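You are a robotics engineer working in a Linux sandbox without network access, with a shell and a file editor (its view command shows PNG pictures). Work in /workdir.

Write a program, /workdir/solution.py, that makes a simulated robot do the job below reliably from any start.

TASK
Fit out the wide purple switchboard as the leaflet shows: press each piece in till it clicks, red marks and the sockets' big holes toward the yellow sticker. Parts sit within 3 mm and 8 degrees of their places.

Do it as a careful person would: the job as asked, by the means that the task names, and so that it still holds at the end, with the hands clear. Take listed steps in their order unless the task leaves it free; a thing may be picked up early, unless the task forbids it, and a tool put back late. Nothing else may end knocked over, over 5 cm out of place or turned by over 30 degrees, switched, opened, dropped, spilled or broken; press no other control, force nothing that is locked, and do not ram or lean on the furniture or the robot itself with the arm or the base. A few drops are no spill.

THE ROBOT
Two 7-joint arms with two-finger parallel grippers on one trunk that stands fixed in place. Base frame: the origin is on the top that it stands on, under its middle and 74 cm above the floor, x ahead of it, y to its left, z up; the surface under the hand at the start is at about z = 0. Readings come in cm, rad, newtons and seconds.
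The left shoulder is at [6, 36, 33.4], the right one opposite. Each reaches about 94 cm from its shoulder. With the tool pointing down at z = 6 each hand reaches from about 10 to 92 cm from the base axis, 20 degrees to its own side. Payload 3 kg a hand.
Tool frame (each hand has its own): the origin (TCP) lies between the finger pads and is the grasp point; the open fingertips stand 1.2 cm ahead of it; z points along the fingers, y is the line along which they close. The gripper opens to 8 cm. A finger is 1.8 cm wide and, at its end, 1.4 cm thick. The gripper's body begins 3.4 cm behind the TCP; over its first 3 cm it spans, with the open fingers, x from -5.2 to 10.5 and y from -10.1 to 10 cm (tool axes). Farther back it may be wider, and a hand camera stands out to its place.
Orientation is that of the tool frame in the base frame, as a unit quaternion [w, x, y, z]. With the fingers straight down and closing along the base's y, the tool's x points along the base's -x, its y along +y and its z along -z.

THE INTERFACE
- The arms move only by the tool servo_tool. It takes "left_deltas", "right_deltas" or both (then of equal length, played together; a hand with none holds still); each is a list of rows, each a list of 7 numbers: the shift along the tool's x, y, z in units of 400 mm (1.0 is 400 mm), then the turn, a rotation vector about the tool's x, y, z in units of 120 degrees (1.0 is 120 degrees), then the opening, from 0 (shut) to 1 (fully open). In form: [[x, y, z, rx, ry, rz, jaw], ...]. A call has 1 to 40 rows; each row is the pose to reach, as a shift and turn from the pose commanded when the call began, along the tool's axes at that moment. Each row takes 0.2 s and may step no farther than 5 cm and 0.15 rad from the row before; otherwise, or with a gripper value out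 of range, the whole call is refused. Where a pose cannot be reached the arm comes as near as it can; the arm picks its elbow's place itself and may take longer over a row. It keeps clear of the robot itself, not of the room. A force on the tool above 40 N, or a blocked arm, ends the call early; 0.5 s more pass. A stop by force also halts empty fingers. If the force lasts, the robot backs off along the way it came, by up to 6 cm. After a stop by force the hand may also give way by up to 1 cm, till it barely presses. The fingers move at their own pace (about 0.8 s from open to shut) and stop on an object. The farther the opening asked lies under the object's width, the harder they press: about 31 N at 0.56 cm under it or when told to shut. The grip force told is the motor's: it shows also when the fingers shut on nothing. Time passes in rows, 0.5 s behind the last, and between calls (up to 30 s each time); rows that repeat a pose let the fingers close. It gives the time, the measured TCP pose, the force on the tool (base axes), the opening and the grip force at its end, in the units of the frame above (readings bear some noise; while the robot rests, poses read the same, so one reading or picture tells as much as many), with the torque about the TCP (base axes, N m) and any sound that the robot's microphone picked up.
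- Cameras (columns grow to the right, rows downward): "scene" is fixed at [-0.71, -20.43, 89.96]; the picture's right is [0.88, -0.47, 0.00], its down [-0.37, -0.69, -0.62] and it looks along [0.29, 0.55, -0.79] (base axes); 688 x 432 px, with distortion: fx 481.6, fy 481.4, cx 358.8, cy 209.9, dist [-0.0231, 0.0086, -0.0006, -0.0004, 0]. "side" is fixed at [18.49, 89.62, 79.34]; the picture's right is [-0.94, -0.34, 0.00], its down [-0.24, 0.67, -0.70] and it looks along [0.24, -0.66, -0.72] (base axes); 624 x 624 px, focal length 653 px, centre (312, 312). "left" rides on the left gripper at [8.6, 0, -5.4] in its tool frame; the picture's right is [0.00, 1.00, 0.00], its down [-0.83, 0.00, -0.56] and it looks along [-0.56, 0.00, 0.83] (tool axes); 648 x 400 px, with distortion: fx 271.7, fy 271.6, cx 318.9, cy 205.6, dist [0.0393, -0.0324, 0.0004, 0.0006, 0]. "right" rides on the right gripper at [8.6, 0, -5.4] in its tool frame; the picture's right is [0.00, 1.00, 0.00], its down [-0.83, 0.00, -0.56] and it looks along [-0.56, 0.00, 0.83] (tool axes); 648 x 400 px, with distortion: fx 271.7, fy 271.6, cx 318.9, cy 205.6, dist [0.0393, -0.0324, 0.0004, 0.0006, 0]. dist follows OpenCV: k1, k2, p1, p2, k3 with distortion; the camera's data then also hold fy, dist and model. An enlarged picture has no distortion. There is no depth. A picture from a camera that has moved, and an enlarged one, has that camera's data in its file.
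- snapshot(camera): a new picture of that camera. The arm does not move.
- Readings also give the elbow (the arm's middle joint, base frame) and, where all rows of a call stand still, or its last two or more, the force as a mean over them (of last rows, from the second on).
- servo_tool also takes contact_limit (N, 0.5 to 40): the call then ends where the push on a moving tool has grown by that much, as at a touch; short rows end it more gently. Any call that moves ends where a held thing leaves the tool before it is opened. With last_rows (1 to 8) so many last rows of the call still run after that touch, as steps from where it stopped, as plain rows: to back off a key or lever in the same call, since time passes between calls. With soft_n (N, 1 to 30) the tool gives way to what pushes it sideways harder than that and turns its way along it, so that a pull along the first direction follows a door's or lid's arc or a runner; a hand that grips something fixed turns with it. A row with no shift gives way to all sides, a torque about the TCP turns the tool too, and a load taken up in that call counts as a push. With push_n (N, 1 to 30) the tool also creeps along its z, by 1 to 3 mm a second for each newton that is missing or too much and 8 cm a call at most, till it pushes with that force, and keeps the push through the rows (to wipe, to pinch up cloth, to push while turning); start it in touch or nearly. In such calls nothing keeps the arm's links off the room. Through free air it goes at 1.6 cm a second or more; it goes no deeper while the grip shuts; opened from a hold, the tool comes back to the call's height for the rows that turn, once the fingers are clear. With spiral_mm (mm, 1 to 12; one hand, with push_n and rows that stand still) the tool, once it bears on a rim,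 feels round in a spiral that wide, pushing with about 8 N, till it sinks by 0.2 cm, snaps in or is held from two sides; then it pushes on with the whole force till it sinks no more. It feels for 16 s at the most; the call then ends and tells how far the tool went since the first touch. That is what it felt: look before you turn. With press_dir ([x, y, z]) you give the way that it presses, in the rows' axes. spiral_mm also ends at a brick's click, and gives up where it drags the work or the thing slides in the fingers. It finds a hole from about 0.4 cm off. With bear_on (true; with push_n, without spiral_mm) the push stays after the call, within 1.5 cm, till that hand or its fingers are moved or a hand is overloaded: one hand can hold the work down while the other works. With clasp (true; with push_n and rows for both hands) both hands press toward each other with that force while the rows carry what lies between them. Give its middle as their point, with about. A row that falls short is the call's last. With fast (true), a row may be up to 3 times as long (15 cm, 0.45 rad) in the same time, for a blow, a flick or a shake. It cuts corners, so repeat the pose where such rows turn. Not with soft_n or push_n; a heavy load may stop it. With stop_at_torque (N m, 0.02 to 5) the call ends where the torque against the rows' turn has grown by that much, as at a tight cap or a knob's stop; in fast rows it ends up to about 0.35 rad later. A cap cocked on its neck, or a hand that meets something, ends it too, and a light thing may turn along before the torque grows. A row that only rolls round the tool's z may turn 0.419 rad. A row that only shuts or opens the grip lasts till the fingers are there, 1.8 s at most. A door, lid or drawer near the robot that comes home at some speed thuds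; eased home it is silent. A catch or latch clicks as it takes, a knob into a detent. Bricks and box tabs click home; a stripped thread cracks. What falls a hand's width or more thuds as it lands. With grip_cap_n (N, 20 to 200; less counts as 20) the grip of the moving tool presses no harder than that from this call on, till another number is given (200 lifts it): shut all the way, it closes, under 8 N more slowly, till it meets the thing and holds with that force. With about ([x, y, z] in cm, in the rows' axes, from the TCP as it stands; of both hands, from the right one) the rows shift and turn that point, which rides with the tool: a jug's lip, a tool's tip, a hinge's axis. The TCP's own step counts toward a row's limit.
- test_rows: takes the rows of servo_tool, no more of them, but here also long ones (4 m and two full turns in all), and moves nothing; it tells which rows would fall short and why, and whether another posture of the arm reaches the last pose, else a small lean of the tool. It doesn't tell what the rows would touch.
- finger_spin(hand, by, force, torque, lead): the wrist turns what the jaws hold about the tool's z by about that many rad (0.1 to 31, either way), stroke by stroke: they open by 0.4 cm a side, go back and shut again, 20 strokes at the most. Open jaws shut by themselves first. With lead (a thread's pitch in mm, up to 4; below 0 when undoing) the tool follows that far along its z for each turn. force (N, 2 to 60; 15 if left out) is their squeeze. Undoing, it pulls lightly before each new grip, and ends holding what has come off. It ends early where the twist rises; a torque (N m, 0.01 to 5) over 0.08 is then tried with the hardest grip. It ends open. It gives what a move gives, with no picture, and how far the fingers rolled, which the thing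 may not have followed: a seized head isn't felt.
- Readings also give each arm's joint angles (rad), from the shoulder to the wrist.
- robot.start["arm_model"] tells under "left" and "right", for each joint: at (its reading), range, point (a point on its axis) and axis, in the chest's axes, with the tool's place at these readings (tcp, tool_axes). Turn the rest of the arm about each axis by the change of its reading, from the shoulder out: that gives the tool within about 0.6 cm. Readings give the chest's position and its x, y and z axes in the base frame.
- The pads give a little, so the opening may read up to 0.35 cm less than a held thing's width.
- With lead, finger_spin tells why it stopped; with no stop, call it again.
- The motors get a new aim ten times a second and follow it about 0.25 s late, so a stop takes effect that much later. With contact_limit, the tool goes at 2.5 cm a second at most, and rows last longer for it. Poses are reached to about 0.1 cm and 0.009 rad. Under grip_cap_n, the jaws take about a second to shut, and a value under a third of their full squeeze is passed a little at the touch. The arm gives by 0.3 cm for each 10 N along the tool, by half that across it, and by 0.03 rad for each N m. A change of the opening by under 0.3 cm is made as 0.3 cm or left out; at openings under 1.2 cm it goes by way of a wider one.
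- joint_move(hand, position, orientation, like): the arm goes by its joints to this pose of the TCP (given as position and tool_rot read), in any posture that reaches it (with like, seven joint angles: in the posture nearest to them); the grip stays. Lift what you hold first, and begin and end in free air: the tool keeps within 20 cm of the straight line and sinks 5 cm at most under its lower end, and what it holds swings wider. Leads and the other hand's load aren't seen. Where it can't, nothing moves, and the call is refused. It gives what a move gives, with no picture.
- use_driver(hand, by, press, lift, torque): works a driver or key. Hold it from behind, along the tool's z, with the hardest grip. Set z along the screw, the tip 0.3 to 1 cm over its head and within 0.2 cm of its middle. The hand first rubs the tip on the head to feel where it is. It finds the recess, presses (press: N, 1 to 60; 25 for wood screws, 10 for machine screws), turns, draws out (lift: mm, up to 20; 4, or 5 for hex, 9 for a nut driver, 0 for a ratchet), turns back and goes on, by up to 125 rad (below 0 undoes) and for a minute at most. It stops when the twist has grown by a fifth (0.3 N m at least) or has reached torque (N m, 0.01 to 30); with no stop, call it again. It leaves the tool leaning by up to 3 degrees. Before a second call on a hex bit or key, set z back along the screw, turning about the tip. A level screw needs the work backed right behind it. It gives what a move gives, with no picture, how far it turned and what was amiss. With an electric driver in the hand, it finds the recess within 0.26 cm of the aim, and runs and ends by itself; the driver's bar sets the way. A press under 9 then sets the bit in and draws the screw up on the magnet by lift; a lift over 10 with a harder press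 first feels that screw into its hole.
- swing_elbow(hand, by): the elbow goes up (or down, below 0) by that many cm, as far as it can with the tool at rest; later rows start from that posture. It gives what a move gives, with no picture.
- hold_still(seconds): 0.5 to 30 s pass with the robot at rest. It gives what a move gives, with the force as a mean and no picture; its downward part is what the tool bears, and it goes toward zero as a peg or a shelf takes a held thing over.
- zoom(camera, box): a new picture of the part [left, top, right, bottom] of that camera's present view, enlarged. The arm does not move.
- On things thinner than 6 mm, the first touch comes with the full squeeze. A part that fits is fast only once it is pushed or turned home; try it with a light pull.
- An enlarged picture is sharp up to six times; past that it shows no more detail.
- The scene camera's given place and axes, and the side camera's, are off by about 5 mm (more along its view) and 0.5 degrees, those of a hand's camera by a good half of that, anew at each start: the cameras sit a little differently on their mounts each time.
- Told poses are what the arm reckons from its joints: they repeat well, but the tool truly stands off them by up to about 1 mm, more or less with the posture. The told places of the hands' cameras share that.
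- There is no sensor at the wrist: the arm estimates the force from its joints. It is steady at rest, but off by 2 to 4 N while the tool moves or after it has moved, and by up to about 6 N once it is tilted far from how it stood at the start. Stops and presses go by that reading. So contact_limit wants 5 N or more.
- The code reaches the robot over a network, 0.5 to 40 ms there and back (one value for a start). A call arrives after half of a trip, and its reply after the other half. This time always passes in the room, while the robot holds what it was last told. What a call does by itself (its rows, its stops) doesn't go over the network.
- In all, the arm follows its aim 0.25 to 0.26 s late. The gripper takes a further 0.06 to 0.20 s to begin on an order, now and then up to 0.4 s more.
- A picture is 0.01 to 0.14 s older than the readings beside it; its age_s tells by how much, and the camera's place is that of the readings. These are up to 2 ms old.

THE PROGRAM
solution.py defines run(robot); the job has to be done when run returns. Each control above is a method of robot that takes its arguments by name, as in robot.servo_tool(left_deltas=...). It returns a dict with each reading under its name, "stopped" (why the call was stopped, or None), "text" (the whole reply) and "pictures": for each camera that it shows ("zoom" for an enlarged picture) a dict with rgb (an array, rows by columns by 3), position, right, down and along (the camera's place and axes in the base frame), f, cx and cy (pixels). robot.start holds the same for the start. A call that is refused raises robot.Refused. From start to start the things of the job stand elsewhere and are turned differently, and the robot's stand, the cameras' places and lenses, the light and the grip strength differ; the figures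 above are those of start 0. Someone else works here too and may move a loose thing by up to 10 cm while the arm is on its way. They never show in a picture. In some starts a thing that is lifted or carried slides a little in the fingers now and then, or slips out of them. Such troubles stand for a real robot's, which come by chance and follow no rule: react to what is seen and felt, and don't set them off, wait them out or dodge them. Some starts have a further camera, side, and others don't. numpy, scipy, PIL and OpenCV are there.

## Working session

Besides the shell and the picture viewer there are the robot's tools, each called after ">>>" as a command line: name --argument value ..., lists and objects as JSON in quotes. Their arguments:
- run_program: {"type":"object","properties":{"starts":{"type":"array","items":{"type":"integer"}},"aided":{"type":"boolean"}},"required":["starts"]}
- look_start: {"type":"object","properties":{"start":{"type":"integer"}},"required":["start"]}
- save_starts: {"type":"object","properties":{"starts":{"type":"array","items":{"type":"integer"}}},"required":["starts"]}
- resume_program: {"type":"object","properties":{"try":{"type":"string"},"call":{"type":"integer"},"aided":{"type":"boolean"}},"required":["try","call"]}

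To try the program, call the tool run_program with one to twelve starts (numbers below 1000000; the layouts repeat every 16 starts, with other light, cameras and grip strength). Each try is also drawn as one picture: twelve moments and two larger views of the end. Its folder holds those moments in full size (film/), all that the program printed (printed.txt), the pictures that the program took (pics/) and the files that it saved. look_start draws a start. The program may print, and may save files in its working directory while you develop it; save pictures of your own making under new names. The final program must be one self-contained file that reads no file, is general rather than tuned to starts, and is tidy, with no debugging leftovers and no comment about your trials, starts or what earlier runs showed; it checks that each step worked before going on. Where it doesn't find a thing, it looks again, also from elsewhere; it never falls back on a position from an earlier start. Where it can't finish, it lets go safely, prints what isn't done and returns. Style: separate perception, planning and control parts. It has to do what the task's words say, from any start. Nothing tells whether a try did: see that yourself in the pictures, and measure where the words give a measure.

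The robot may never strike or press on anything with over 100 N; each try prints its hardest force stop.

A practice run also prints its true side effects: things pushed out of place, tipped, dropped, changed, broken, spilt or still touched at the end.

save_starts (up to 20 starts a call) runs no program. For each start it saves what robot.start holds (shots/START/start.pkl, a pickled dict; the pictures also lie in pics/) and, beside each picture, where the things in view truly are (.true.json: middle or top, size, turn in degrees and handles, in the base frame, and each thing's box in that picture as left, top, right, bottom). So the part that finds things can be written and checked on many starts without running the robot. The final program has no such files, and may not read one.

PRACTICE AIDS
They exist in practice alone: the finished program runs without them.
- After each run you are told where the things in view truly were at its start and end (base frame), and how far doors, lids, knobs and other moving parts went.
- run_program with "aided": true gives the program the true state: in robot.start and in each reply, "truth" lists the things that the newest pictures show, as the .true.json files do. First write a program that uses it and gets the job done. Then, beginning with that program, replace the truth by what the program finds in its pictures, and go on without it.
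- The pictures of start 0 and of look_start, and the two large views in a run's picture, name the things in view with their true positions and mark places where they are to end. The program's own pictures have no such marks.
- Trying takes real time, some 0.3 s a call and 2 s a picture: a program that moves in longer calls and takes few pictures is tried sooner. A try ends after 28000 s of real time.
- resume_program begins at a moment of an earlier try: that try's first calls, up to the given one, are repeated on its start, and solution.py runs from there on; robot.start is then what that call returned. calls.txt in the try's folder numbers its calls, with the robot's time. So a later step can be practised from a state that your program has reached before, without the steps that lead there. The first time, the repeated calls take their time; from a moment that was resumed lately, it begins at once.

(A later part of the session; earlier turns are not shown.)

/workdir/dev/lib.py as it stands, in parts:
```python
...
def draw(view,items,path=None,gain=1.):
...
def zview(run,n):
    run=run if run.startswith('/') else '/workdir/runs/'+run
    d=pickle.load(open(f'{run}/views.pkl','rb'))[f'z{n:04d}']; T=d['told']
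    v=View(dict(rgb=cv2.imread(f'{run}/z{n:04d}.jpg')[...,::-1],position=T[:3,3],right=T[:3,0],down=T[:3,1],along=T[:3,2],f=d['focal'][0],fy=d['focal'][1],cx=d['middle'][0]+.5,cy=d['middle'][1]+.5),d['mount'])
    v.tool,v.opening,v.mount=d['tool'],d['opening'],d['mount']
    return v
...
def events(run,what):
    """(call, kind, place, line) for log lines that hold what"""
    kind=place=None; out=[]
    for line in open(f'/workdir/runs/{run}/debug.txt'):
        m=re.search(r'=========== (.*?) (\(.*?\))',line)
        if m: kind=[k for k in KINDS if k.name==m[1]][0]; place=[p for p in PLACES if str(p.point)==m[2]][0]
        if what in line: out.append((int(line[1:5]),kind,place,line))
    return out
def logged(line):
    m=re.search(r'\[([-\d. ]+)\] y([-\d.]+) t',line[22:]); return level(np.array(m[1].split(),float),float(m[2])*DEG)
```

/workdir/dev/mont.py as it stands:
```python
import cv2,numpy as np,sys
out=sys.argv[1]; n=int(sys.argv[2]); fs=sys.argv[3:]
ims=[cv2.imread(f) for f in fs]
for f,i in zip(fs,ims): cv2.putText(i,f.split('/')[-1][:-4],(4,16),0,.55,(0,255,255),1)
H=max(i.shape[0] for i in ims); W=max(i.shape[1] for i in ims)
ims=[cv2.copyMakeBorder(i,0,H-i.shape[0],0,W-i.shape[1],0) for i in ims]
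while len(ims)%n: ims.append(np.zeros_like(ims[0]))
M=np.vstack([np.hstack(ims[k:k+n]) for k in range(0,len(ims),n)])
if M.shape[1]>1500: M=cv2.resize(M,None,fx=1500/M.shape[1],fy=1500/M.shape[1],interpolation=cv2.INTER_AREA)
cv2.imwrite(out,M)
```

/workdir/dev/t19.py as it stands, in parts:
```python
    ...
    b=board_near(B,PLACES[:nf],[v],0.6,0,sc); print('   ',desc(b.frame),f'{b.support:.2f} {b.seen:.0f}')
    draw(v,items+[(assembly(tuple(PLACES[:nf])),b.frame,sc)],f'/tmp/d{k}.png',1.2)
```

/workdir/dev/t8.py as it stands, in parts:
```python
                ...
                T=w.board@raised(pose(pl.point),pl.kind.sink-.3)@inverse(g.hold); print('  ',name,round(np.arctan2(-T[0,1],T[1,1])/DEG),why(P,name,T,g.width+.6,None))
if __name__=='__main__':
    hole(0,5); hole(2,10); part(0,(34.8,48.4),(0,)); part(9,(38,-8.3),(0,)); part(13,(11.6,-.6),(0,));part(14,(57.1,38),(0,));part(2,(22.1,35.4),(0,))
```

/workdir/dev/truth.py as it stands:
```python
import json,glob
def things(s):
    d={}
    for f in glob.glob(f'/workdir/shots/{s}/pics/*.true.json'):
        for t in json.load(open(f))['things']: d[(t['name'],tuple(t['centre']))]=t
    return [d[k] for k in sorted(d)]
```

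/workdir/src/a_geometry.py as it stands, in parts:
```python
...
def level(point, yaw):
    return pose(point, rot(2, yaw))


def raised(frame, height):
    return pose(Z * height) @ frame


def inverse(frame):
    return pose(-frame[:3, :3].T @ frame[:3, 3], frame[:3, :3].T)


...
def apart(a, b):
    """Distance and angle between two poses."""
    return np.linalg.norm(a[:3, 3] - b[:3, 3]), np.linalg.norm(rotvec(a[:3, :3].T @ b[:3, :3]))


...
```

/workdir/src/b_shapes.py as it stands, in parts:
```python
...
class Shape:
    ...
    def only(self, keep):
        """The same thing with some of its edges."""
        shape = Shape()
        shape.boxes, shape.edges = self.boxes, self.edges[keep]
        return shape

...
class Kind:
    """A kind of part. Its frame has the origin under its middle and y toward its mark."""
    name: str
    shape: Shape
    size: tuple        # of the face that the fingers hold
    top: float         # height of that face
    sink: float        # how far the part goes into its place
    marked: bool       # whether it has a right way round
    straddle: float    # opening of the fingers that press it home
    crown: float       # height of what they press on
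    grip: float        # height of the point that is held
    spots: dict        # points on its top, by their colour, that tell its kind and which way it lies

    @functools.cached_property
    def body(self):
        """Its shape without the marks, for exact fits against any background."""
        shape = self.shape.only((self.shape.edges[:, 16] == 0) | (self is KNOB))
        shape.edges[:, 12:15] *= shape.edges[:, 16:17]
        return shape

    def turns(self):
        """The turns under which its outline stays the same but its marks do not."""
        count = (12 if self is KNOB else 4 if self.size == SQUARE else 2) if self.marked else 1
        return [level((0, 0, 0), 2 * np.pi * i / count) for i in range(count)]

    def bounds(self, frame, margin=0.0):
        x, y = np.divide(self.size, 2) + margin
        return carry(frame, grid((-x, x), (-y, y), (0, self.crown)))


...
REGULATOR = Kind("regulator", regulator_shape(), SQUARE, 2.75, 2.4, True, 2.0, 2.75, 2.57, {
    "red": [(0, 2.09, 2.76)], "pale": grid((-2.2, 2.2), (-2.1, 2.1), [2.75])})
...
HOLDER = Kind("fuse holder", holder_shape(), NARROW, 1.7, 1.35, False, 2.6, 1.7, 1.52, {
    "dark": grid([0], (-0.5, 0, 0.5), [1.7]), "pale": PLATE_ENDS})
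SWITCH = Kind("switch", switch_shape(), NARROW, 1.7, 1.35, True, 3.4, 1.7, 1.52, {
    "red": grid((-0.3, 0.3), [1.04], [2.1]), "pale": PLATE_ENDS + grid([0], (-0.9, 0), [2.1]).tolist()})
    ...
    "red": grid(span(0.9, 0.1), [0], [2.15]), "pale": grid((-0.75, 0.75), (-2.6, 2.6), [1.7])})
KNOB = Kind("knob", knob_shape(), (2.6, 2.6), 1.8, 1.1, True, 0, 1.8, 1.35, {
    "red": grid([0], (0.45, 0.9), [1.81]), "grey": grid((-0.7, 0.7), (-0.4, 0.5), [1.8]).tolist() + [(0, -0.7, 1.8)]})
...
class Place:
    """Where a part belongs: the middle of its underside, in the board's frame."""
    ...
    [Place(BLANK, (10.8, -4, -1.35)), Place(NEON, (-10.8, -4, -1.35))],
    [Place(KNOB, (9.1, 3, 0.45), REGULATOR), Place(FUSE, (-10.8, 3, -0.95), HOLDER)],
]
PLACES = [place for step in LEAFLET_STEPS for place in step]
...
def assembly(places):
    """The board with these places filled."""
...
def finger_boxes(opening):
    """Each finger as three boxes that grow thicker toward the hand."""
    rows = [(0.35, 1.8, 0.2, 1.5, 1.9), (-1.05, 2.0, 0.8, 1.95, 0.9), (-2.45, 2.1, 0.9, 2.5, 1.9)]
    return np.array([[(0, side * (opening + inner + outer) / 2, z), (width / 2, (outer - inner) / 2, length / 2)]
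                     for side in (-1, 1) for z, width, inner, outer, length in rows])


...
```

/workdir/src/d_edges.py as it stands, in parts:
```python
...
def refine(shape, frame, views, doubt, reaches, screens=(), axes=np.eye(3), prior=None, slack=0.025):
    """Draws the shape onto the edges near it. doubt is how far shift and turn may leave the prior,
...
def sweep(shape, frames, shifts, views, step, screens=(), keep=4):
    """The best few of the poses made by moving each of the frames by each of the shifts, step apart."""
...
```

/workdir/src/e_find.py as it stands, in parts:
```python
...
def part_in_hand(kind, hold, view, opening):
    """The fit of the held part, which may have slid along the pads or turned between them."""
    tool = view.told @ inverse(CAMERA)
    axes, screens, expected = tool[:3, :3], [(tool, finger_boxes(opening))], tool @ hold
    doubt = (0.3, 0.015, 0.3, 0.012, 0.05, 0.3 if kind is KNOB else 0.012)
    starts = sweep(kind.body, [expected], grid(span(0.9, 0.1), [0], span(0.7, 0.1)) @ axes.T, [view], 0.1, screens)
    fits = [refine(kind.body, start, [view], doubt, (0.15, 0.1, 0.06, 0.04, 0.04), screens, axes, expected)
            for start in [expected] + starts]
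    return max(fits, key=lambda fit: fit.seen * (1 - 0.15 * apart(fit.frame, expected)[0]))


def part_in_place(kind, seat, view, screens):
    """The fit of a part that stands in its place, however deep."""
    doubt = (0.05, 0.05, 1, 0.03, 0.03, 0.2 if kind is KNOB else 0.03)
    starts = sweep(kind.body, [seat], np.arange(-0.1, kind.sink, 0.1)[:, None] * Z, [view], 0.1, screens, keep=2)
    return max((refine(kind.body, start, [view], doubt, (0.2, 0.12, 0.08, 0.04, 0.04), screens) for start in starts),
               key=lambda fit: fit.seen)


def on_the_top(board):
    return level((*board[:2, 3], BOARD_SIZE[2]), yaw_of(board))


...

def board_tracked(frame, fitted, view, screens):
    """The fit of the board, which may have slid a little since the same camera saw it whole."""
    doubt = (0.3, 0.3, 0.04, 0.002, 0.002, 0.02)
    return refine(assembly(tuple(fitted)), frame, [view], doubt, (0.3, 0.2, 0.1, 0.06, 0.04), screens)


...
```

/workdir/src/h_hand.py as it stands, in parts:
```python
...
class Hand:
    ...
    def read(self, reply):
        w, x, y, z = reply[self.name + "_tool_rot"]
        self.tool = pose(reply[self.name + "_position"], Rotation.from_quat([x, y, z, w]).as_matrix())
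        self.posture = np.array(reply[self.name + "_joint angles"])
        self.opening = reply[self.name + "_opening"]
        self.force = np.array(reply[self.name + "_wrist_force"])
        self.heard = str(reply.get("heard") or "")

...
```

>>> run_program --starts '[0,1,2,3,4,5,6,7]'

```text
start 0: the program ran to its end; ended at 779 s after 456 calls; force stops 0; side effects: none; picture: runs/016_start0/film.png
truly, at the start (base frame, cm): wide purple switchboard middle [37.7, 25.7, 2.5], turned -93.0 degrees; clip-in switch middle [21.5, 39.4, 1.1], turned 59.0 degrees; clip-in switch middle [47.3, 49.3, 1.1], turned -97.0 degrees; clip-in switch middle [23.5, 32.2, 1.1], turned 116.0 degrees; clip-in switch middle [15.0, 25.2, 1.1], turned -74.0 degrees; clip-in switch middle [34.8, 48.4, 1.1], turned -159.0 degrees; clip-in blank middle [59.0, 53.4, 0.9], turned -113.0 degrees; neon indicator middle [21.4, 17.1, 1.1], turned 142.0 degrees; clip-in socket middle [25.5, 2.1, 0.8], turned 50.0 degrees; clip-in socket middle [36.7, 4.8, 0.8], turned 32.0 degrees; fan regulator middle [10.4, 9.7, 2.0], turned 147.0 degrees; fuse holder middle [45.2, -4.4, 0.9], turned 110.0 degrees; regulator knob middle [21.8, 25.5, 0.9], turned -139.0 degrees; blue fuse middle [23.3, 11.0, 1.4], turned -75.0 degrees; switchboard leaflet middle [61.9, 24.5, 13.3], turned -90.0 degrees; yellow lamp dome middle [44.0, -15.0, 2.9], turned -90.0 degrees
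truly, at the end (base frame, cm): wide purple switchboard middle [38.4, 26.0, 2.5], turned -92.0 degrees; clip-in switch middle [21.5, 39.4, 1.1], turned 59.0 degrees; clip-in switch middle [34.2, 22.5, 4.7], turned -92.0 degrees; clip-in switch middle [23.5, 32.2, 1.1], turned 116.0 degrees; clip-in switch middle [15.0, 25.2, 1.1], turned -74.0 degrees; clip-in switch middle [34.1, 18.9, 4.7], turned -93.0 degrees; clip-in blank middle [33.9, 15.3, 4.5], turned -93.0 degrees; neon indicator middle [34.8, 36.9, 4.7], turned 88.0 degrees; clip-in socket middle [41.3, 24.0, 4.6], turned -93.0 degrees; clip-in socket middle [41.6, 30.9, 4.6], turned -92.0 degrees; fan regulator middle [41.0, 16.7, 4.6], turned -92.0 degrees; fuse holder middle [41.8, 36.6, 4.5], turned 88.0 degrees; regulator knob middle [41.0, 16.7, 6.3], turned -92.0 degrees; blue fuse middle [41.9, 36.6, 5.4], turned -92.0 degrees
Setback: the left arm finds no free way.
Setback: the left arm finds no free way.
Setback: the left arm finds no free way.
Setback: the left arm finds no free way.
Setback: the left arm finds no free way.
Setback: the left arm finds no free way.
Setback: the left arm finds no free way.
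Setback: the left arm finds no free way.
Setback: the left arm finds no free way.
Setback: the right hand fell short by 1.4 cm.
Setback: the neon indicator is not where it was.
Setback: no neon indicator is to be seen where it can be taken.
Not fitted: switch, switch, switch, neon indicator.

start 1: the program ran to its end; ended at 997 s after 589 calls; force stops 0; side effects: none; picture: runs/016_start1/film.png
truly, at the start (base frame, cm): wide purple switchboard middle [33.3, 8.8, 2.5], turned -86.0 degrees; clip-in switch middle [18.8, 10.2, 1.1], turned 53.0 degrees; clip-in switch middle [28.7, 35.7, 1.1], turned -10.0 degrees; clip-in switch middle [36.5, 30.3, 1.1], turned -104.0 degrees; clip-in switch middle [38.2, 39.4, 1.1], turned -50.0 degrees; clip-in switch middle [16.5, 18.2, 1.1], turned 76.0 degrees; clip-in blank middle [55.1, 32.8, 0.9], turned -150.0 degrees; neon indicator middle [17.4, 2.0, 1.1], turned 52.0 degrees; clip-in socket middle [22.2, -11.8, 0.8], turned -69.0 degrees; clip-in socket middle [30.3, -12.0, 0.8], turned -87.0 degrees; fan regulator middle [39.7, -12.2, 2.0], turned -164.0 degrees; fuse holder middle [41.2, -22.2, 0.9], turned 45.0 degrees; regulator knob middle [16.7, 24.1, 0.9], turned 169.0 degrees; blue fuse middle [7.6, 11.1, 1.4], turned -140.0 degrees; switchboard leaflet middle [54.9, 6.3, 13.3], turned -89.0 degrees; long side middle [45.0, 51.0, 2.0], turned -2.0 degrees
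truly, at the end (base frame, cm): wide purple switchboard middle [34.0, 8.9, 2.5], turned -86.0 degrees; clip-in switch middle [30.2, 5.1, 4.7], turned -86.0 degrees; clip-in switch middle [29.8, 12.2, 4.7], turned -86.0 degrees; clip-in switch middle [29.5, 15.8, 4.7], turned -86.0 degrees; clip-in switch middle [30.5, 1.5, 4.7], turned -86.0 degrees; clip-in switch middle [30.0, 8.7, 4.7], turned -86.0 degrees; clip-in blank middle [30.7, -2.1, 4.5], turned 94.0 degrees; neon indicator middle [29.3, 19.4, 4.7], turned 94.0 degrees; clip-in socket middle [37.1, 7.3, 4.6], turned -86.0 degrees; clip-in socket middle [36.6, 14.2, 4.6], turned -86.0 degrees; fan regulator middle [37.6, 0.0, 4.6], turned -86.0 degrees; fuse holder middle [36.3, 19.9, 4.5], turned -86.0 degrees; regulator knob middle [37.6, 0.0, 6.3], turned -87.0 degrees; blue fuse middle [36.3, 19.9, 5.4], turned 93.0 degrees
Setback: the switch does not click home.
Setback: the fingers did not close on the switch.
Setback: the switch does not go into its place.
Setback: the switch does not click home.
Setback: the switch does not go into its place.
Setback: the switch does not go into its place.
Setback: the switch is not where it was.
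Not fitted: switch, switch.

start 2: the program ran to its end; ended at 1060 s after 619 calls; force stops 3, the hardest at 40 N; side effects: none; picture: runs/016_start2/film.png
truly, at the start (base frame, cm): wide purple switchboard middle [36.5, 34.5, 2.5], turned -90.0 degrees; clip-in switch middle [44.0, 54.4, 1.1], turned 28.0 degrees; clip-in switch middle [21.5, 52.8, 1.1], turned -78.0 degrees; clip-in switch middle [17.2, 59.2, 1.1], turned -71.0 degrees; clip-in switch middle [47.8, 39.9, 1.1], turned 7.0 degrees; clip-in switch middle [35.7, 59.9, 1.1], turned 131.0 degrees; clip-in blank middle [47.5, 62.4, 0.9], turned 97.0 degrees; neon indicator middle [17.4, 9.3, 1.1], turned -173.0 degrees; clip-in socket middle [22.1, 35.4, 0.8], turned -174.0 degrees; clip-in socket middle [33.3, 11.8, 0.8], turned -154.0 degrees; fan regulator middle [44.3, 12.4, 2.0], turned 123.0 degrees; fuse holder middle [14.0, 21.3, 0.9], turned 159.0 degrees; regulator knob middle [20.8, 28.3, 0.9], turned 120.0 degrees; blue fuse middle [24.6, 47.5, 1.4], turned 1.0 degrees; yellow lamp dome middle [44.0, -5.0, 2.9], turned -90.0 degrees; switchboard leaflet middle [62.2, 34.0, 13.3], turned -90.0 degrees
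truly, at the end (base frame, cm): wide purple switchboard middle [36.8, 34.6, 2.5], turned -90.0 degrees; clip-in switch middle [32.8, 38.2, 4.7], turned -90.0 degrees; clip-in switch middle [32.8, 31.0, 4.7], turned -90.0 degrees; clip-in switch middle [39.0, 6.0, 1.1], turned -90.0 degrees; clip-in switch middle [32.8, 34.6, 4.7], turned -90.0 degrees; clip-in switch middle [32.8, 41.8, 4.7], turned -90.0 degrees; clip-in blank middle [32.8, 23.8, 4.5], turned 90.0 degrees; neon indicator middle [32.9, 12.0, 1.1], turned -135.0 degrees; clip-in socket middle [39.8, 32.8, 4.6], turned -90.0 degrees; clip-in socket middle [39.8, 39.7, 4.6], turned -90.0 degrees; fan regulator middle [39.8, 25.5, 4.6], turned -90.0 degrees; fuse holder middle [39.8, 45.4, 4.5], turned -90.0 degrees; regulator knob middle [39.8, 25.5, 6.3], turned -90.0 degrees; blue fuse middle [24.6, 47.5, 1.4], turned 1.0 degrees
Setback: the left arm finds no free way.
Setback: the switch does not click home.
Setback: the switch is not where it was.
Setback: the switch does not go into its place.
Setback: the fingers did not close on the switch.
Setback: the left arm finds no free way.
Setback: the left arm finds no free way.
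Setback: the left arm finds no free way.
Setback: the left arm finds no free way.
Setback: the left arm finds no free way.
Setback: the left arm finds no free way.
Setback: the left hand fell short by 3.9 cm.
Setback: something is in the way of the left hand.
Setback: the left hand fell short by 3.8 cm.
Not fitted: switch, switch, neon indicator, fuse.

start 3: the program ran to its end; ended at 903 s after 528 calls; force stops 1, the hardest at 40 N; side effects: none; picture: runs/016_start3/film.png
truly, at the start (base frame, cm): wide purple switchboard middle [35.8, 13.2, 2.5], turned -89.0 degrees; clip-in switch middle [17.4, 20.2, 1.1], turned -79.0 degrees; clip-in switch middle [17.0, 13.4, 1.1], turned 118.0 degrees; clip-in switch middle [47.7, 6.9, 1.1], turned -178.0 degrees; clip-in switch middle [39.6, 32.5, 1.1], turned -18.0 degrees; clip-in switch middle [20.0, 26.9, 1.1], turned -160.0 degrees; clip-in blank middle [54.3, 42.6, 0.9], turned 32.0 degrees; neon indicator middle [27.9, -5.4, 1.1], turned -93.0 degrees; clip-in socket middle [53.4, -15.2, 0.8], turned 55.0 degrees; clip-in socket middle [24.8, -12.5, 0.8], turned 1.0 degrees; fan regulator middle [39.7, -10.4, 2.0], turned 93.0 degrees; fuse holder middle [12.7, 1.0, 0.9], turned 117.0 degrees; regulator knob middle [47.0, -1.9, 0.9], turned 80.0 degrees; blue fuse middle [24.1, 10.2, 1.4], turned 147.0 degrees; switchboard leaflet middle [61.9, 14.5, 13.3], turned -90.0 degrees; long side middle [50.0, 56.0, 2.0], turned -2.0 degrees
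truly, at the end (base frame, cm): wide purple switchboard middle [35.8, 13.2, 2.5], turned -90.0 degrees; clip-in switch middle [31.8, 20.4, 4.7], turned -90.0 degrees; clip-in switch middle [31.8, 13.2, 4.7], turned -90.0 degrees; clip-in switch middle [31.8, 16.8, 4.7], turned -90.0 degrees; clip-in switch middle [39.6, 32.5, 1.1], turned -18.0 degrees; clip-in switch middle [31.9, 6.0, 4.7], turned -89.0 degrees; clip-in blank middle [31.9, 2.4, 4.5], turned 90.0 degrees; neon indicator middle [31.7, 24.0, 4.7], turned -90.0 degrees; clip-in socket middle [38.8, 11.4, 4.6], turned -89.0 degrees; clip-in socket middle [38.8, 18.3, 4.6], turned -90.0 degrees; fan regulator middle [38.9, 4.1, 4.6], turned -90.0 degrees; fuse holder middle [38.7, 24.0, 4.5], turned 90.0 degrees; regulator knob middle [38.9, 4.1, 6.3], turned -88.0 degrees; blue fuse middle [38.7, 24.0, 5.4], turned -90.0 degrees
Setback: the switch does not click home.
Setback: the switch does not go into its place.
Setback: the switch does not go into its place.
Setback: the right hand fell short by 9.5 cm.
Setback: the switch is not where it was.
Setback: the right hand fell short by 9.5 cm.
Setback: the right hand fell short by 1.4 cm.
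Setback: the fuse is not where it was.
Setback: no fuse is to be seen where it can be taken.
Not fitted: switch, switch, fuse.

start 4: the program ran to its end; ended at 885 s after 472 calls; force stops 1, the hardest at 40 N; side effects: none; picture: runs/016_start4/film.png
truly, at the start (base frame, cm): wide purple switchboard middle [31.5, 9.5, 2.5], turned -90.0 degrees; clip-in switch middle [3.2, 23.2, 1.1], turned -168.0 degrees; clip-in switch middle [50.0, 36.6, 1.1], turned -64.0 degrees; clip-in switch middle [42.7, 24.4, 1.1], turned -173.0 degrees; clip-in switch middle [10.0, 17.3, 1.1], turned -171.0 degrees; clip-in switch middle [24.7, 34.3, 1.1], turned -142.0 degrees; clip-in blank middle [33.3, 33.2, 0.9], turned -75.0 degrees; neon indicator middle [44.9, -20.4, 1.1], turned -105.0 degrees; clip-in socket middle [14.3, -14.1, 0.8], turned 138.0 degrees; clip-in socket middle [27.4, -11.5, 0.8], turned -15.0 degrees; fan regulator middle [40.4, -10.0, 2.0], turned -105.0 degrees; fuse holder middle [30.5, -20.0, 0.9], turned 53.0 degrees; regulator knob middle [14.7, 7.0, 0.9], turned 34.0 degrees; blue fuse middle [20.2, 1.9, 1.4], turned 31.0 degrees; switchboard leaflet middle [56.9, 9.5, 13.3], turned -90.0 degrees; long side middle [45.0, 51.0, 2.0], turned -2.0 degrees
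truly, at the end (base frame, cm): wide purple switchboard middle [32.2, 9.6, 2.5], turned -89.0 degrees; clip-in switch middle [28.2, 6.0, 4.7], turned -89.0 degrees; clip-in switch middle [28.3, 2.4, 4.7], turned -90.0 degrees; clip-in switch middle [28.1, 16.8, 4.7], turned -89.0 degrees; clip-in switch middle [28.2, 9.6, 4.7], turned -89.0 degrees; clip-in switch middle [28.1, 13.2, 4.7], turned -89.0 degrees; clip-in blank middle [28.4, -1.2, 4.5], turned -89.0 degrees; neon indicator middle [28.0, 20.4, 4.7], turned -90.0 degrees; clip-in socket middle [35.1, 14.8, 4.6], turned -89.0 degrees; clip-in socket middle [35.2, 7.9, 4.6], turned -89.0 degrees; fan regulator middle [35.3, 0.6, 4.6], turned -89.0 degrees; fuse holder middle [35.0, 20.5, 4.5], turned -89.0 degrees; regulator knob middle [35.3, 0.6, 6.3], turned -93.0 degrees; blue fuse middle [35.0, 20.5, 5.4], turned -89.0 degrees
Setback: the switch does not click home.
Setback: the switch is not where it was.
Setback: the right hand fell short by 9.6 cm.
Setback: the right hand fell short by 6.5 cm.
Setback: the switch does not click home.
Setback: the switch is not where it was.
Setback: the right hand fell short by 7.3 cm.
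Setback: a part slipped out of the right hand.
Not fitted: switch, switch.

start 5: the program ran to its end; ended at 812 s after 476 calls; force stops 1, the hardest at 40 N; side effects: none; picture: runs/016_start5/film.png
truly, at the start (base frame, cm): wide purple switchboard middle [36.5, 19.5, 2.5], turned -90.0 degrees; clip-in switch middle [23.7, 12.1, 1.1], turned -16.0 degrees; clip-in switch middle [29.9, 41.2, 1.1], turned 113.0 degrees; clip-in switch middle [38.0, 38.2, 1.1], turned 85.0 degrees; clip-in switch middle [44.6, 46.5, 1.1], turned 21.0 degrees; clip-in switch middle [22.1, 43.9, 1.1], turned 47.0 degrees; clip-in blank middle [37.8, 44.7, 0.9], turned 153.0 degrees; neon indicator middle [39.3, 1.2, 1.1], turned -66.0 degrees; clip-in socket middle [28.0, -9.0, 0.8], turned 71.0 degrees; clip-in socket middle [15.4, -0.7, 0.8], turned -59.0 degrees; fan regulator middle [27.5, 0.8, 2.0], turned -86.0 degrees; fuse holder middle [39.7, -8.7, 0.9], turned -80.0 degrees; regulator knob middle [16.9, 12.1, 0.9], turned 99.0 degrees; blue fuse middle [15.4, 27.3, 1.4], turned -33.0 degrees; switchboard leaflet middle [60.1, 19.5, 13.3], turned -87.0 degrees; long side middle [50.0, 61.0, 2.0], turned -2.0 degrees
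truly, at the end (base frame, cm): wide purple switchboard middle [37.5, 19.6, 2.5], turned -89.0 degrees; clip-in switch middle [33.4, 26.7, 4.7], turned -89.0 degrees; clip-in switch middle [33.6, 12.3, 4.7], turned -89.0 degrees; clip-in switch middle [33.5, 15.9, 4.7], turned -89.0 degrees; clip-in switch middle [33.5, 19.5, 4.7], turned -89.0 degrees; clip-in switch middle [22.1, 43.9, 1.1], turned 47.0 degrees; clip-in blank middle [33.6, 8.7, 4.5], turned 91.0 degrees; neon indicator middle [33.3, 30.3, 4.7], turned -89.0 degrees; clip-in socket middle [40.5, 17.8, 4.6], turned -89.0 degrees; clip-in socket middle [40.4, 24.7, 4.6], turned -89.0 degrees; fan regulator middle [40.6, 10.5, 4.6], turned -89.0 degrees; fuse holder middle [40.3, 30.4, 4.5], turned -89.0 degrees; regulator knob middle [40.6, 10.5, 6.3], turned -88.0 degrees; blue fuse middle [15.4, 27.3, 1.4], turned -33.0 degrees
Setback: the left arm finds no free way.
Setback: the left arm finds no free way.
Setback: the left arm finds no free way.
Setback: the switch does not click home.
Setback: the switch is not where it was.
Setback: the switch does not go into its place.
Setback: the fuse is not where it was.
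Setback: the right hand fell short by 6.9 cm.
Setback: the right hand fell short by 2.3 cm.
Not fitted: switch, switch, fuse.

start 6: the program ran to its end; ended at 1235 s after 629 calls; force stops 2, the hardest at 40 N; side effects: none; picture: runs/016_start6/film.png
truly, at the start (base frame, cm): wide purple switchboard middle [37.7, 24.7, 2.5], turned -91.0 degrees; clip-in switch middle [16.2, 46.5, 1.1], turned -107.0 degrees; clip-in switch middle [42.2, 45.7, 1.1], turned 106.0 degrees; clip-in switch middle [10.5, 22.4, 1.1], turned -152.0 degrees; clip-in switch middle [59.8, 52.1, 1.1], turned -142.0 degrees; clip-in switch middle [20.8, 54.0, 1.1], turned 19.0 degrees; clip-in blank middle [21.0, 30.3, 0.9], turned -112.0 degrees; neon indicator middle [11.1, 4.6, 1.1], turned 130.0 degrees; clip-in socket middle [26.5, 4.8, 0.8], turned 8.0 degrees; clip-in socket middle [41.6, 5.2, 0.8], turned -96.0 degrees; fan regulator middle [43.9, -3.3, 2.0], turned 77.0 degrees; fuse holder middle [32.4, -3.4, 0.9], turned 13.0 degrees; regulator knob middle [16.6, 19.5, 0.9], turned -110.0 degrees; blue fuse middle [22.4, 17.8, 1.4], turned 35.0 degrees; switchboard leaflet middle [61.9, 24.5, 13.3], turned -90.0 degrees; long side middle [50.0, 66.0, 2.0], turned -2.0 degrees
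truly, at the end (base frame, cm): wide purple switchboard middle [38.4, 25.0, 2.5], turned -90.0 degrees; clip-in switch middle [34.4, 21.4, 4.7], turned -90.0 degrees; clip-in switch middle [34.4, 32.2, 4.7], turned -90.0 degrees; clip-in switch middle [34.4, 25.0, 4.7], turned -90.0 degrees; clip-in switch middle [34.4, 17.8, 4.8], turned -90.0 degrees; clip-in switch middle [34.4, 28.6, 4.7], turned -91.0 degrees; clip-in blank middle [34.4, 14.2, 4.6], turned -90.0 degrees; neon indicator middle [34.4, 35.8, 4.7], turned 90.0 degrees; clip-in socket middle [41.4, 23.2, 4.6], turned -90.0 degrees; clip-in socket middle [41.4, 30.1, 4.6], turned -90.0 degrees; fan regulator middle [41.4, 15.9, 4.6], turned -90.0 degrees; fuse holder middle [41.4, 35.8, 4.5], turned 90.0 degrees; regulator knob middle [41.4, 15.9, 6.3], turned -89.0 degrees; blue fuse middle [41.4, 35.8, 5.4], turned 90.0 degrees
Setback: the left arm finds no free way.
Setback: the right hand fell short by 1.7 cm.
Setback: the switch is not where it was.
Setback: the right hand fell short by 8.5 cm.
Setback: the fingers did not close on the switch.
Setback: the right hand fell short by 8.2 cm.
Setback: the right hand fell short by 1.3 cm.
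Setback: the switch is not where it was.
Setback: the switch does not click home.
Setback: the switch is not where it was.
Setback: a part slipped out of the right hand.
Setback: the switch is not where it was.
Setback: the switchboard is not where it was.
Setback: no switch is to be seen where it can be taken.
Setback: the switchboard is not where it was.
Setback: no blank is to be seen where it can be taken.
Setback: no blank is to be seen where it can be taken.
Not fitted: switch, switch, switch, switch, blank.

start 7: the program ran to its end; ended at 1428 s after 799 calls; force stops 0; side effects: none; picture: runs/016_start7/film.png
truly, at the start (base frame, cm): wide purple switchboard middle [34.7, 13.4, 2.5], turned -91.0 degrees; clip-in switch middle [28.3, 32.9, 1.1], turned 170.0 degrees; clip-in switch middle [19.8, 12.9, 1.1], turned -98.0 degrees; clip-in switch middle [42.1, 32.5, 1.1], turned -167.0 degrees; clip-in switch middle [21.9, 27.8, 1.1], turned -177.0 degrees; clip-in switch middle [25.1, 42.0, 1.1], turned -85.0 degrees; clip-in blank middle [41.4, 39.7, 0.9], turned 85.0 degrees; neon indicator middle [20.3, -1.1, 1.1], turned 133.0 degrees; clip-in socket middle [17.8, -10.1, 0.8], turned -53.0 degrees; clip-in socket middle [33.9, -11.4, 0.8], turned -86.0 degrees; fan regulator middle [52.0, -17.6, 2.0], turned -51.0 degrees; fuse holder middle [44.3, -5.1, 0.9], turned 106.0 degrees; regulator knob middle [14.2, -18.6, 0.9], turned -123.0 degrees; blue fuse middle [47.3, 19.2, 1.4], turned 154.0 degrees; switchboard leaflet middle [61.9, 14.5, 13.3], turned -90.0 degrees; long side middle [50.0, 56.0, 2.0], turned -2.0 degrees
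truly, at the end (base frame, cm): wide purple switchboard middle [36.1, 13.7, 2.5], turned -89.0 degrees; clip-in switch middle [32.1, 13.6, 4.7], turned -89.0 degrees; clip-in switch middle [32.0, 20.8, 4.7], turned -89.0 degrees; clip-in switch middle [32.1, 10.0, 4.7], turned -89.0 degrees; clip-in switch middle [32.0, 17.2, 4.7], turned -89.0 degrees; clip-in switch middle [32.1, 6.4, 4.7], turned -90.0 degrees; clip-in blank middle [32.2, 2.9, 4.6], turned 91.0 degrees; neon indicator middle [31.9, 24.4, 4.7], turned 91.0 degrees; clip-in socket middle [39.1, 11.9, 4.7], turned -89.0 degrees; clip-in socket middle [39.0, 18.8, 4.6], turned -89.0 degrees; fan regulator middle [39.2, 4.6, 4.6], turned -89.0 degrees; fuse holder middle [38.9, 24.5, 4.5], turned -89.0 degrees; regulator knob middle [33.0, -9.0, 0.9], turned -88.0 degrees; blue fuse middle [38.9, 24.5, 5.4], turned 91.0 degrees
Setback: a part slipped out of the left hand.
Setback: no socket is to be seen where it can be taken.
Setback: no socket is to be seen where it can be taken.
Setback: the switch does not click home.
Setback: the switch is not where it was.
Setback: the switch does not go into its place.
Setback: the switchboard is not where it was.
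Setback: the switch does not go into its place.
Setback: the switch does not go into its place.
Setback: the switchboard is not where it was.
Setback: the switchboard is not where it was.
Setback: no switch is to be seen where it can be taken.
Setback: the switchboard is not where it was.
Setback: no blank is to be seen where it can be taken.
Setback: no blank is to be seen where it can be taken.
Setback: the switchboard is not where it was.
Setback: a part slipped out of the left hand.
Setback: the switchboard is not where it was.
Not fitted: socket, switch, switch, switch, blank, knob.
```

```bash
cd /workdir/runs; for s in 0 1 2 3 4 5 6 7; do echo -n "s$s: "; grep "height_in_place\|contact_limit': [23][0-9]" 016_start$s/debug.txt | sed -E "s/.*height_in_place ([a-z]{2})[a-z ]* ([-0-9.]+).*/\1\2/; s/.*contact_limit': ([0-9]+).*(snap|click).*/[\1\2]/; s/.*contact_limit': ([0-9]+).*/[\1]/; s/(\.[0-9]{2})[0-9]/\1/; s/28snap/S/" | tr '\n' ' '; echo; done
```

```text
s0: so0.14 [S] so0.02 so0.13 [S] so0.04 re0.15 [S] re0.01 fu0.85 [S] fu-0.01 sw0.11 [S] sw-0.00 sw0.12 [S] sw0.00 bl0.10 [S] bl-0.02 ne0.14 [S] kn0.01 [S] kn-0.13 fu0.50 [S] fu-0.04 
s1: so0.11 [S] so0.04 so0.12 [S] so0.04 re0.14 [S] re0.02 fu0.85 [S] fu-0.01 sw0.13 [S] sw0.01 sw0.13 [S] sw0.37 [33] sw0.36 [37] sw0.35 sw0.12 [S] sw0.37 [33] sw0.37 [37] sw0.35 sw0.12 [S] sw0.00 sw0.14 [S] sw0.01 bl0.11 [S] bl-0.01 ne0.15 [S] ne0.04 kn-0.02 [S] kn-0.14 fu0.51 [S] fu-0.03 
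s2: so0.14 [S] so0.02 so0.13 [S] so0.05 re0.12 [S] re0.03 fu0.84 [S] fu-0.02 sw0.11 [S] sw-0.00 sw0.11 [S] sw0.38 [33] sw0.39 [37] sw0.38 sw0.12 [S] sw0.00 sw0.13 [S] sw0.01 bl0.15 [S] bl0.03 kn0.09 [S] kn-0.10 
s3: so0.13 [S] so0.01 so0.13 [S] so0.01 re0.13 [S] re0.02 fu0.85 [S] fu-0.01 sw0.15 [S] sw0.03 sw0.13 [S] sw0.37 [33] sw0.37 [37] sw0.38 sw0.13 [S] sw0.01 sw0.15 [S] sw0.03 bl0.13 [S] bl0.00 ne0.12 [S] ne0.00 kn-0.03 [S] kn-0.12 fu0.52 [S] 
s4: so0.12 [S] so0.00 so0.13 [S] so0.01 re0.14 [S] re0.03 fu0.85 [S] fu-0.01 sw0.12 [S] sw0.01 sw0.12 [S] sw0.45 [33] sw0.41 [37] sw0.43 sw0.11 [S] sw0.41 [33] sw0.44 [37] sw0.42 sw0.11 [S] sw-0.00 sw0.14 [S] sw0.01 bl0.13 [S] bl0.39 [33] bl0.01 ne0.16 [S] ne0.03 kn0.02 [S] kn-0.09 fu0.58 [S] fu-0.03 
s5: so0.12 [S] so0.00 so0.12 [S] so0.05 re0.14 [S] re0.02 fu0.85 [S] fu-0.01 sw0.13 [S] sw0.01 sw0.13 [S] sw0.00 sw0.12 [S] sw0.38 [33] sw0.35 [37] sw0.33 sw0.14 [S] sw0.02 bl0.12 [S] bl0.00 ne0.12 [S] ne-0.00 kn-0.02 [S] kn-0.11 
s6: so0.14 [S] so0.06 so0.13 [S] so0.05 re0.14 [S] re0.02 fu0.85 [S] fu-0.01 sw0.13 [S] sw0.68 [33] sw0.69 [37] sw0.12 [S] sw-0.00 sw0.09 [S] sw0.11 [S] sw0.39 [33] sw0.40 [37] sw0.38 ne0.10 [S] ne-0.01 kn0.06 [S] kn-0.09 fu0.52 [S] fu-0.05 
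s7: so0.13 [S] so0.05 re0.13 [S] re0.00 fu0.85 [S] fu-0.01 sw0.12 [S] sw-0.00 sw0.11 [S] sw-0.00 sw0.12 [S] sw0.37 [33] sw0.39 [37] sw0.40 sw0.18 [S] ne0.12 [S] ne-0.00 fu0.53 [S] fu-0.07 
```

```bash
cd /workdir/dev; cat > t23.py <<'E'
from lib import *
def cases(run):
    tr={e[0]:e for e in events(run,'board_tracked')}
    for n,kind,place,line in events(run,'part_in_place'):
        v=zview(run,n); F=logged(line); B=logged(tr[n][3]); fitted=[p for p in PLACES[:PLACES.index(place)]]
        B=board_tracked(B,fitted,v,[(v.tool,finger_boxes(v.opening))]).frame
        seat=min((B@level(place.point,a) for a in (0,np.pi)),key=lambda s:apart(s,F)[1])
        yield n,kind,v,seat,[(v.tool,finger_boxes(v.opening)),(B,assembly(tuple(fitted)).boxes)],F
if __name__=='__main__':
  k=0
  for run in sys.argv[1:]:
    print(run,end=' ')
    for n,kind,v,seat,sc,F in cases(run):
        f=part_in_place(kind,seat,v,sc); h=(inverse(seat)@f.frame)[2,3]
        print(f'{kind.name[:2]}{h:.2f}({f.support:.1f})'.replace('0.','.').replace('(1.0)',''),end=' ')
        if kind is SWITCH and h>.3 and k<2: draw(v,[(kind.body,f.frame,sc)],f'/tmp/d{k}.png',1.2); k+=1
        if kind is HOLDER and h>.3 and 'start1' in run: draw(v,[(kind.body,f.frame,sc)],f'/tmp/d2.png',1.2)
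        if kind is KNOB and h>-.05 and 'start1' in run: draw(v,[(kind.body,f.frame,sc)],f'/tmp/d3.png',1.2)
    print()
E
rm /tmp/d?.png; python3 t23.py 016_start1; python3 mont.py /tmp/m.png 2 /tmp/d?.png
```

```text
016_start1 so.12 so.04(.9) so.13 so.05(.9) re.14 re.02 fu.85(.8) fu-.02 sw.14 sw.02 sw.12 sw.38(.8) sw.36(.8) sw.35(.8) sw.12 sw.39(.8) sw.39(.8) sw.35(.7) sw.13 sw-.01 sw.13 sw-.00 bl.12 bl-.01 ne.13(.9) ne.03(.9) kn-.03(.9) kn-.14(.8) fu.51 fu-.03 
```

View /tmp/m.png

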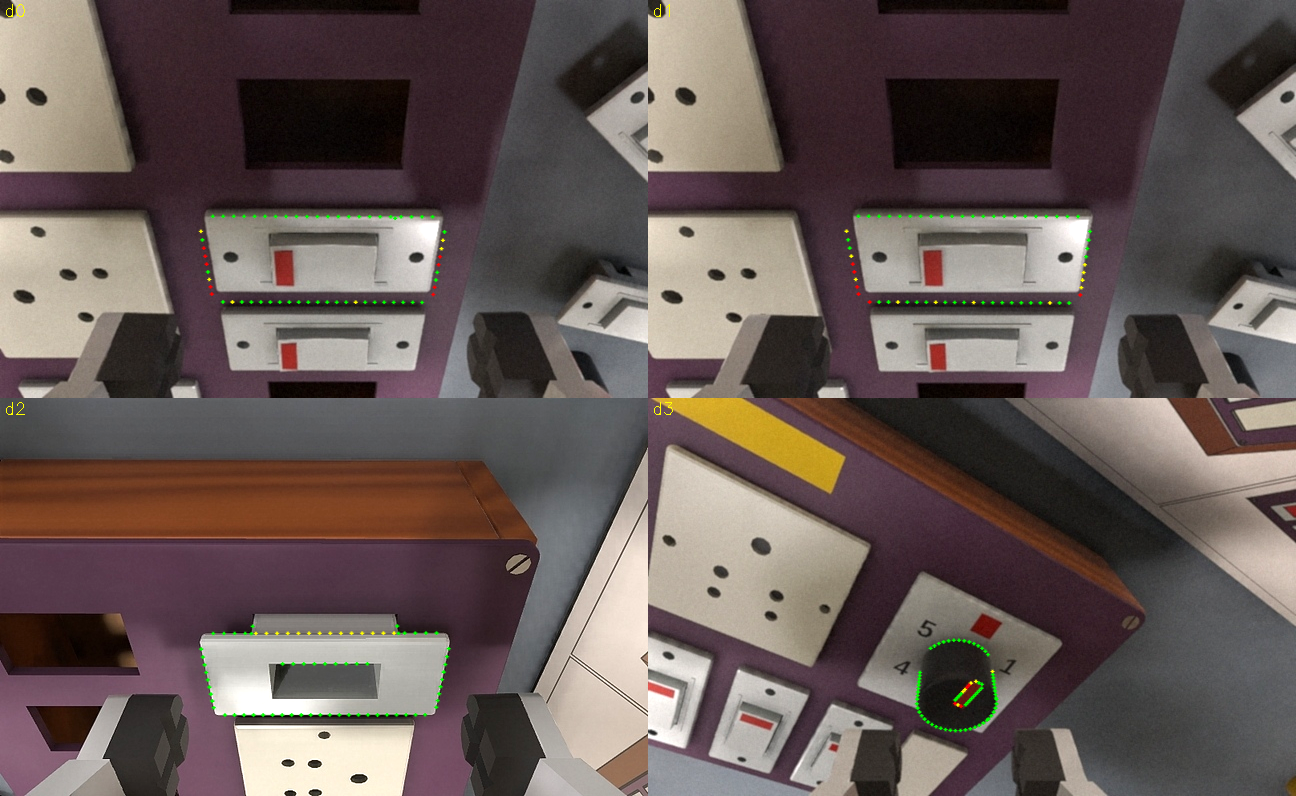

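```bash
cd /workdir; python3 - <<'E'
p='src/b_shapes.py'; s=open(p).read()
old=s[s.index("    @functools.cached_property\n    def body"):s.index("    def turns(self)")]
s=s.replace(old,'''    @functools.cached_property
    def body(self):
        """Its shape without the marks, which are less exact than the outline."""
        return self.shape.only((self.shape.edges[:, 16] == 0) | (self is KNOB))

    @functools.cached_property
    def silhouette(self):
        """The body as it shows against any background."""
        shape = self.body.only(np.arange(len(self.body.edges)))
        shape.edges[:, 12:15] *= shape.edges[:, 16:17]
        return shape

''')
s=s.replace("Place(KNOB, (9.1, 3, 0.45), REGULATOR)","Place(KNOB, (9.1, 3, 0.37), REGULATOR)").replace("(2.6, 2.6), 1.8, 1.1, True","(2.6, 2.6), 1.8, 1.18, True")
open(p,'w').write(s)
p='src/e_find.py'; s=open(p).read()
s=s.replace("sweep(kind.body, [expected]","sweep(kind.silhouette, [expected]").replace("[refine(kind.body, start, [view], doubt, (0.15","[refine(kind.silhouette, start, [view], doubt, (0.15")
old=s[s.index("def part_in_place"):s.index("def on_the_top")]
s=s.replace(old,'''def part_in_place(kind, seat, view, screens):
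    """The fit of a part that stands in its place, however deep."""
    doubt = (0.04, 0.04, 1, 0.02, 0.02, 0.2 if kind is KNOB else 0.03)
    return max((refine(kind.body, raised(seat, height), [view], doubt, (0.12, 0.08, 0.04, 0.04), screens)
                for height in np.arange(0, kind.sink, 0.12)), key=lambda fit: fit.support)


''')
open(p,'w').write(s)
E
cd dev; export OMP_NUM_THREADS=1; python3 t23.py 016_start{0,1,2,3} >/tmp/a & python3 t23.py 016_start{4,5,6,7} > /tmp/b; wait; cat /tmp/a /tmp/b; cd ../runs; grep -h -B4 "no free way" 016_start{0,2,5,6}/debug.txt | grep -v "^      [a-z]" | grep -A2 "=====" | cut -c1-170 | grep -v "^--\|SETBACK" | awk '!s[substr($0,24,70)]++' | head -30
```

```text
016_start0 016_start4 Traceback (most recent call last):
  File "/workdir/dev/t23.py", line 13, in <module>
    for n,kind,v,seat,sc,F in cases(run):
                              ~~~~~^^^^^
  File "/workdir/dev/t23.py", line 3, in cases
    tr={e[0]:e for e in events(run,'board_tracked')}
                        ~~~~~~^^^^^^^^^^^^^^^^^^^^^
  File "/workdir/dev/lib.py", line 58, in events
    if m: kind=[k for k in KINDS if k.name==m[1]][0]; place=[p for p in PLACES if str(p.point)==m[2]][0]
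                                                            ~~~~~~~~~~~~~~~~~~~~~~~~~~~~~~~~~~~~~~~~~^^^
IndexError: list index out of range
Traceback (most recent call last):
  File "/workdir/dev/t23.py", line 13, in <module>
    for n,kind,v,seat,sc,F in cases(run):
                              ~~~~~^^^^^
  File "/workdir/dev/t23.py", line 3, in cases
    tr={e[0]:e for e in events(run,'board_tracked')}
                        ~~~~~~^^^^^^^^^^^^^^^^^^^^^
  File "/workdir/dev/lib.py", line 58, in events
    if m: kind=[k for k in KINDS if k.name==m[1]][0]; place=[p for p in PLACES if str(p.point)==m[2]][0]
                                                            ~~~~~~~~~~~~~~~~~~~~~~~~~~~~~~~~~~~~~~~~~^^^
IndexError: list index out of range
```

```bash
cd /workdir/runs; for s in 0 2 3 4 5 6; do echo s$s; grep -h -B5 "fell short" 016_start$s/debug.txt | grep -v "part_in\|board_\|height_in" | cut -c1-6,22-135 | head -11; done
```

```text
s0
[ 377        servo r 1  [34.79 36.87  8.33] F [-0.8 -1.2  1.2] o 0.0  
[ 378        servo r 3 {'contact_limit': 12} [34.82 36.91  7.56] F [-0.8 -1.2  1.4] o 0.0  
[ 379        servo r 23 {'contact_limit': 28} [34.89 37.    7.03] F [ -5.1 -12.7  21.6] o 0.0  snap
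[ 380        servo r 2  [34.74 36.82  8.02] F [-1.9 -1.1  0.4] o 6.38  
[ 380  !!!!!! SETBACK the right hand fell short by 1.4 cm
s2
[ 573        joint l 0  [24.6  47.52 14.03] F [-1.3  1.7 -1.4] o 6.8  
[ 574  review fuse [24.72 47.57 -0.  ] y0.9 t0.0 (0.1s)
[ 575        servo l 1  [24.62 47.54 14.03] F [-1.3  1.6 -1.5] o 4.81  
[ 576        servo l 18 {'contact_limit': 12} [24.74 47.62  6.83] F [-1.2  0.  -0.5] o 4.81  
[ 577        servo l 13 {'contact_limit': 12} [24.74 47.62  6.83] F [-1.2  0.  -0.5] o 4.81  
[ 577  !!!!!! SETBACK the left hand fell short by 3.9 cm
--
[ 612        joint l 0  [24.54 47.43 13.99] F [-1.   2.3  1. ] o 7.99  
[ 613  review fuse [24.68 47.57 -0.  ] y0.7 t0.0 (0.1s)
[ 614        servo l 1  [24.57 47.47 14.01] F [-1.2  1.9  1.1] o 2.48  
[ 615        servo l 18 {'contact_limit': 12} [24.72 47.52  6.69] F [-0.7 -0.2  0.7] o 2.48  
s3
[ 318        joint r 0  [20.   26.8  13.93] F [ 0.3 -0.2  1.1] o 6.43  
[ 319  review switch [20.09 26.95 -0.  ] y-160.5 t0.0 (0.2s)
[ 320        servo r 1  [20.01 26.8  13.94] F [0.2 0.  1.7] o 7.02  
[ 321        servo r 19 {'contact_limit': 12} [20.06 26.94 11.72] F [-0.6 -1.7  0.5] o 7.02  
[ 322        servo r 32 {'contact_limit': 12} [20.05 26.94 11.73] F [-0.5 -1.6  0.5] o 7.02  
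[ 322  !!!!!! SETBACK the right hand fell short by 9.5 cm
--
[ 355        joint r 0  [20.11 26.89 13.97] F [-1.4  0.4  0.5] o 7.99  
[ 356  review switch [19.95 26.92 -0.  ] y-160.2 t0.0 (0.2s)
[ 357        servo r 1  [20.14 26.89 13.99] F [-1.3  0.4  0.5] o 6.99  
[ 358        servo r 19 {'contact_limit': 12} [19.94 26.96 11.72] F [-0.5 -0.8  0.3] o 6.99  
s4
[ 215        joint r 0  [ 9.84 17.21 14.01] F [-0.3  0.   0.5] o 8.0  
[ 216  review switch [10.05 17.21 -0.  ] y-171.1 t0.0 (0.3s)
[ 217        servo r 1  [ 9.87 17.21 14.  ] F [-0.1  0.1  0.3] o 7.0  
[ 218        servo r 19 {'contact_limit': 12} [ 9.99 17.2  11.8 ] F [-0.9  0.8  0.2] o 7.0  
[ 219        servo r 32 {'contact_limit': 12} [10.01 17.2  11.8 ] F [-0.9  0.7  0.1] o 7.0  
[ 219  !!!!!! SETBACK the right hand fell short by 9.6 cm
--
[ 221        joint r 0  [15.27 14.27 14.04] F [-0.9  0.3 -0.4] o 7.0  
[ 222  review switch [ 9.97 17.29 -0.  ] y-171.1 t0.0 (0.2s)
[ 223        servo r 1  [15.26 14.27 14.02] F [-1.   0.3 -0.2] o 7.0  
[ 224        servo r 23 {'contact_limit': 12} [11.91 16.31  8.29] F [-0.6 -0.1 -0.3] o 7.0  
s5
[ 461        joint r 0  [17.95 25.4  13.97] F [-1.3 -1.   0.1] o 3.2  
[ 462  review fuse [15.38 27.23 -0.  ] y-33.5 t0.0 (0.1s)
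[ 463        servo r 1  [17.92 25.42 14.01] F [-1.1 -0.3 -0.3] o 4.81  
[ 464        servo r 23 {'contact_limit': 12} [15.51 27.16  9.85] F [-1.3 -0.7  0.6] o 4.81  
[ 465        servo r 24 {'contact_limit': 12} [15.51 27.16  9.85] F [-1.2 -0.7  0.7] o 4.81  
[ 465  !!!!!! SETBACK the right hand fell short by 6.9 cm
--
[ 468        joint r 0  [15.8  26.95 14.02] F [ 0.3 -0.6 -2.3] o 4.81  
[ 469  review fuse [15.4  27.31 -0.  ] y-33.2 t0.0 (0.1s)
[ 470        servo r 1  [15.79 26.95 14.03] F [ 0.3 -0.6 -2.1] o 4.81  
[ 471        servo r 18 {'contact_limit': 12} [15.87 27.04  5.69] F [ 0.9 -0.8  0.6] o 4.81  
s6
[ 181        servo r 1  [33.73 32.    8.81] F [-0.7  0.3 -1.1] o 3.4  
[ 182        servo r 4 {'contact_limit': 12} [33.87 32.11  7.49] F [-0.4 -0.8  1.7] o 3.4  
[ 183        servo r 33 {'contact_limit': 37} [33.95 32.21  6.58] F [ -5.1 -14.   30.8] o 3.4  
[ 184        servo r 2  [33.7  32.04  7.17] F [-0.8 -1.1 -0.5] o 6.44  
[ 184  !!!!!! SETBACK the right hand fell short by 1.7 cm
--
[ 189        joint r 0  [10.53 22.55 13.97] F [-1.2 -0.9 -1.1] o 6.44  
[ 190  review switch [10.51 22.36 -0.  ] y-152.0 t0.0 (0.4s)
[ 191        servo r 1  [10.51 22.53 13.97] F [-1.  -1.   0.1] o 3.92  
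[ 192        servo r 19 {'contact_limit': 12} [10.56 22.33 10.72] F [-0.8 -0.8  0.8] o 3.92  
[ 193        servo r 29 {'contact_limit': 12} [10.56 22.33 10.73] F [-0.8 -0.6  0.7] o 3.92  
```

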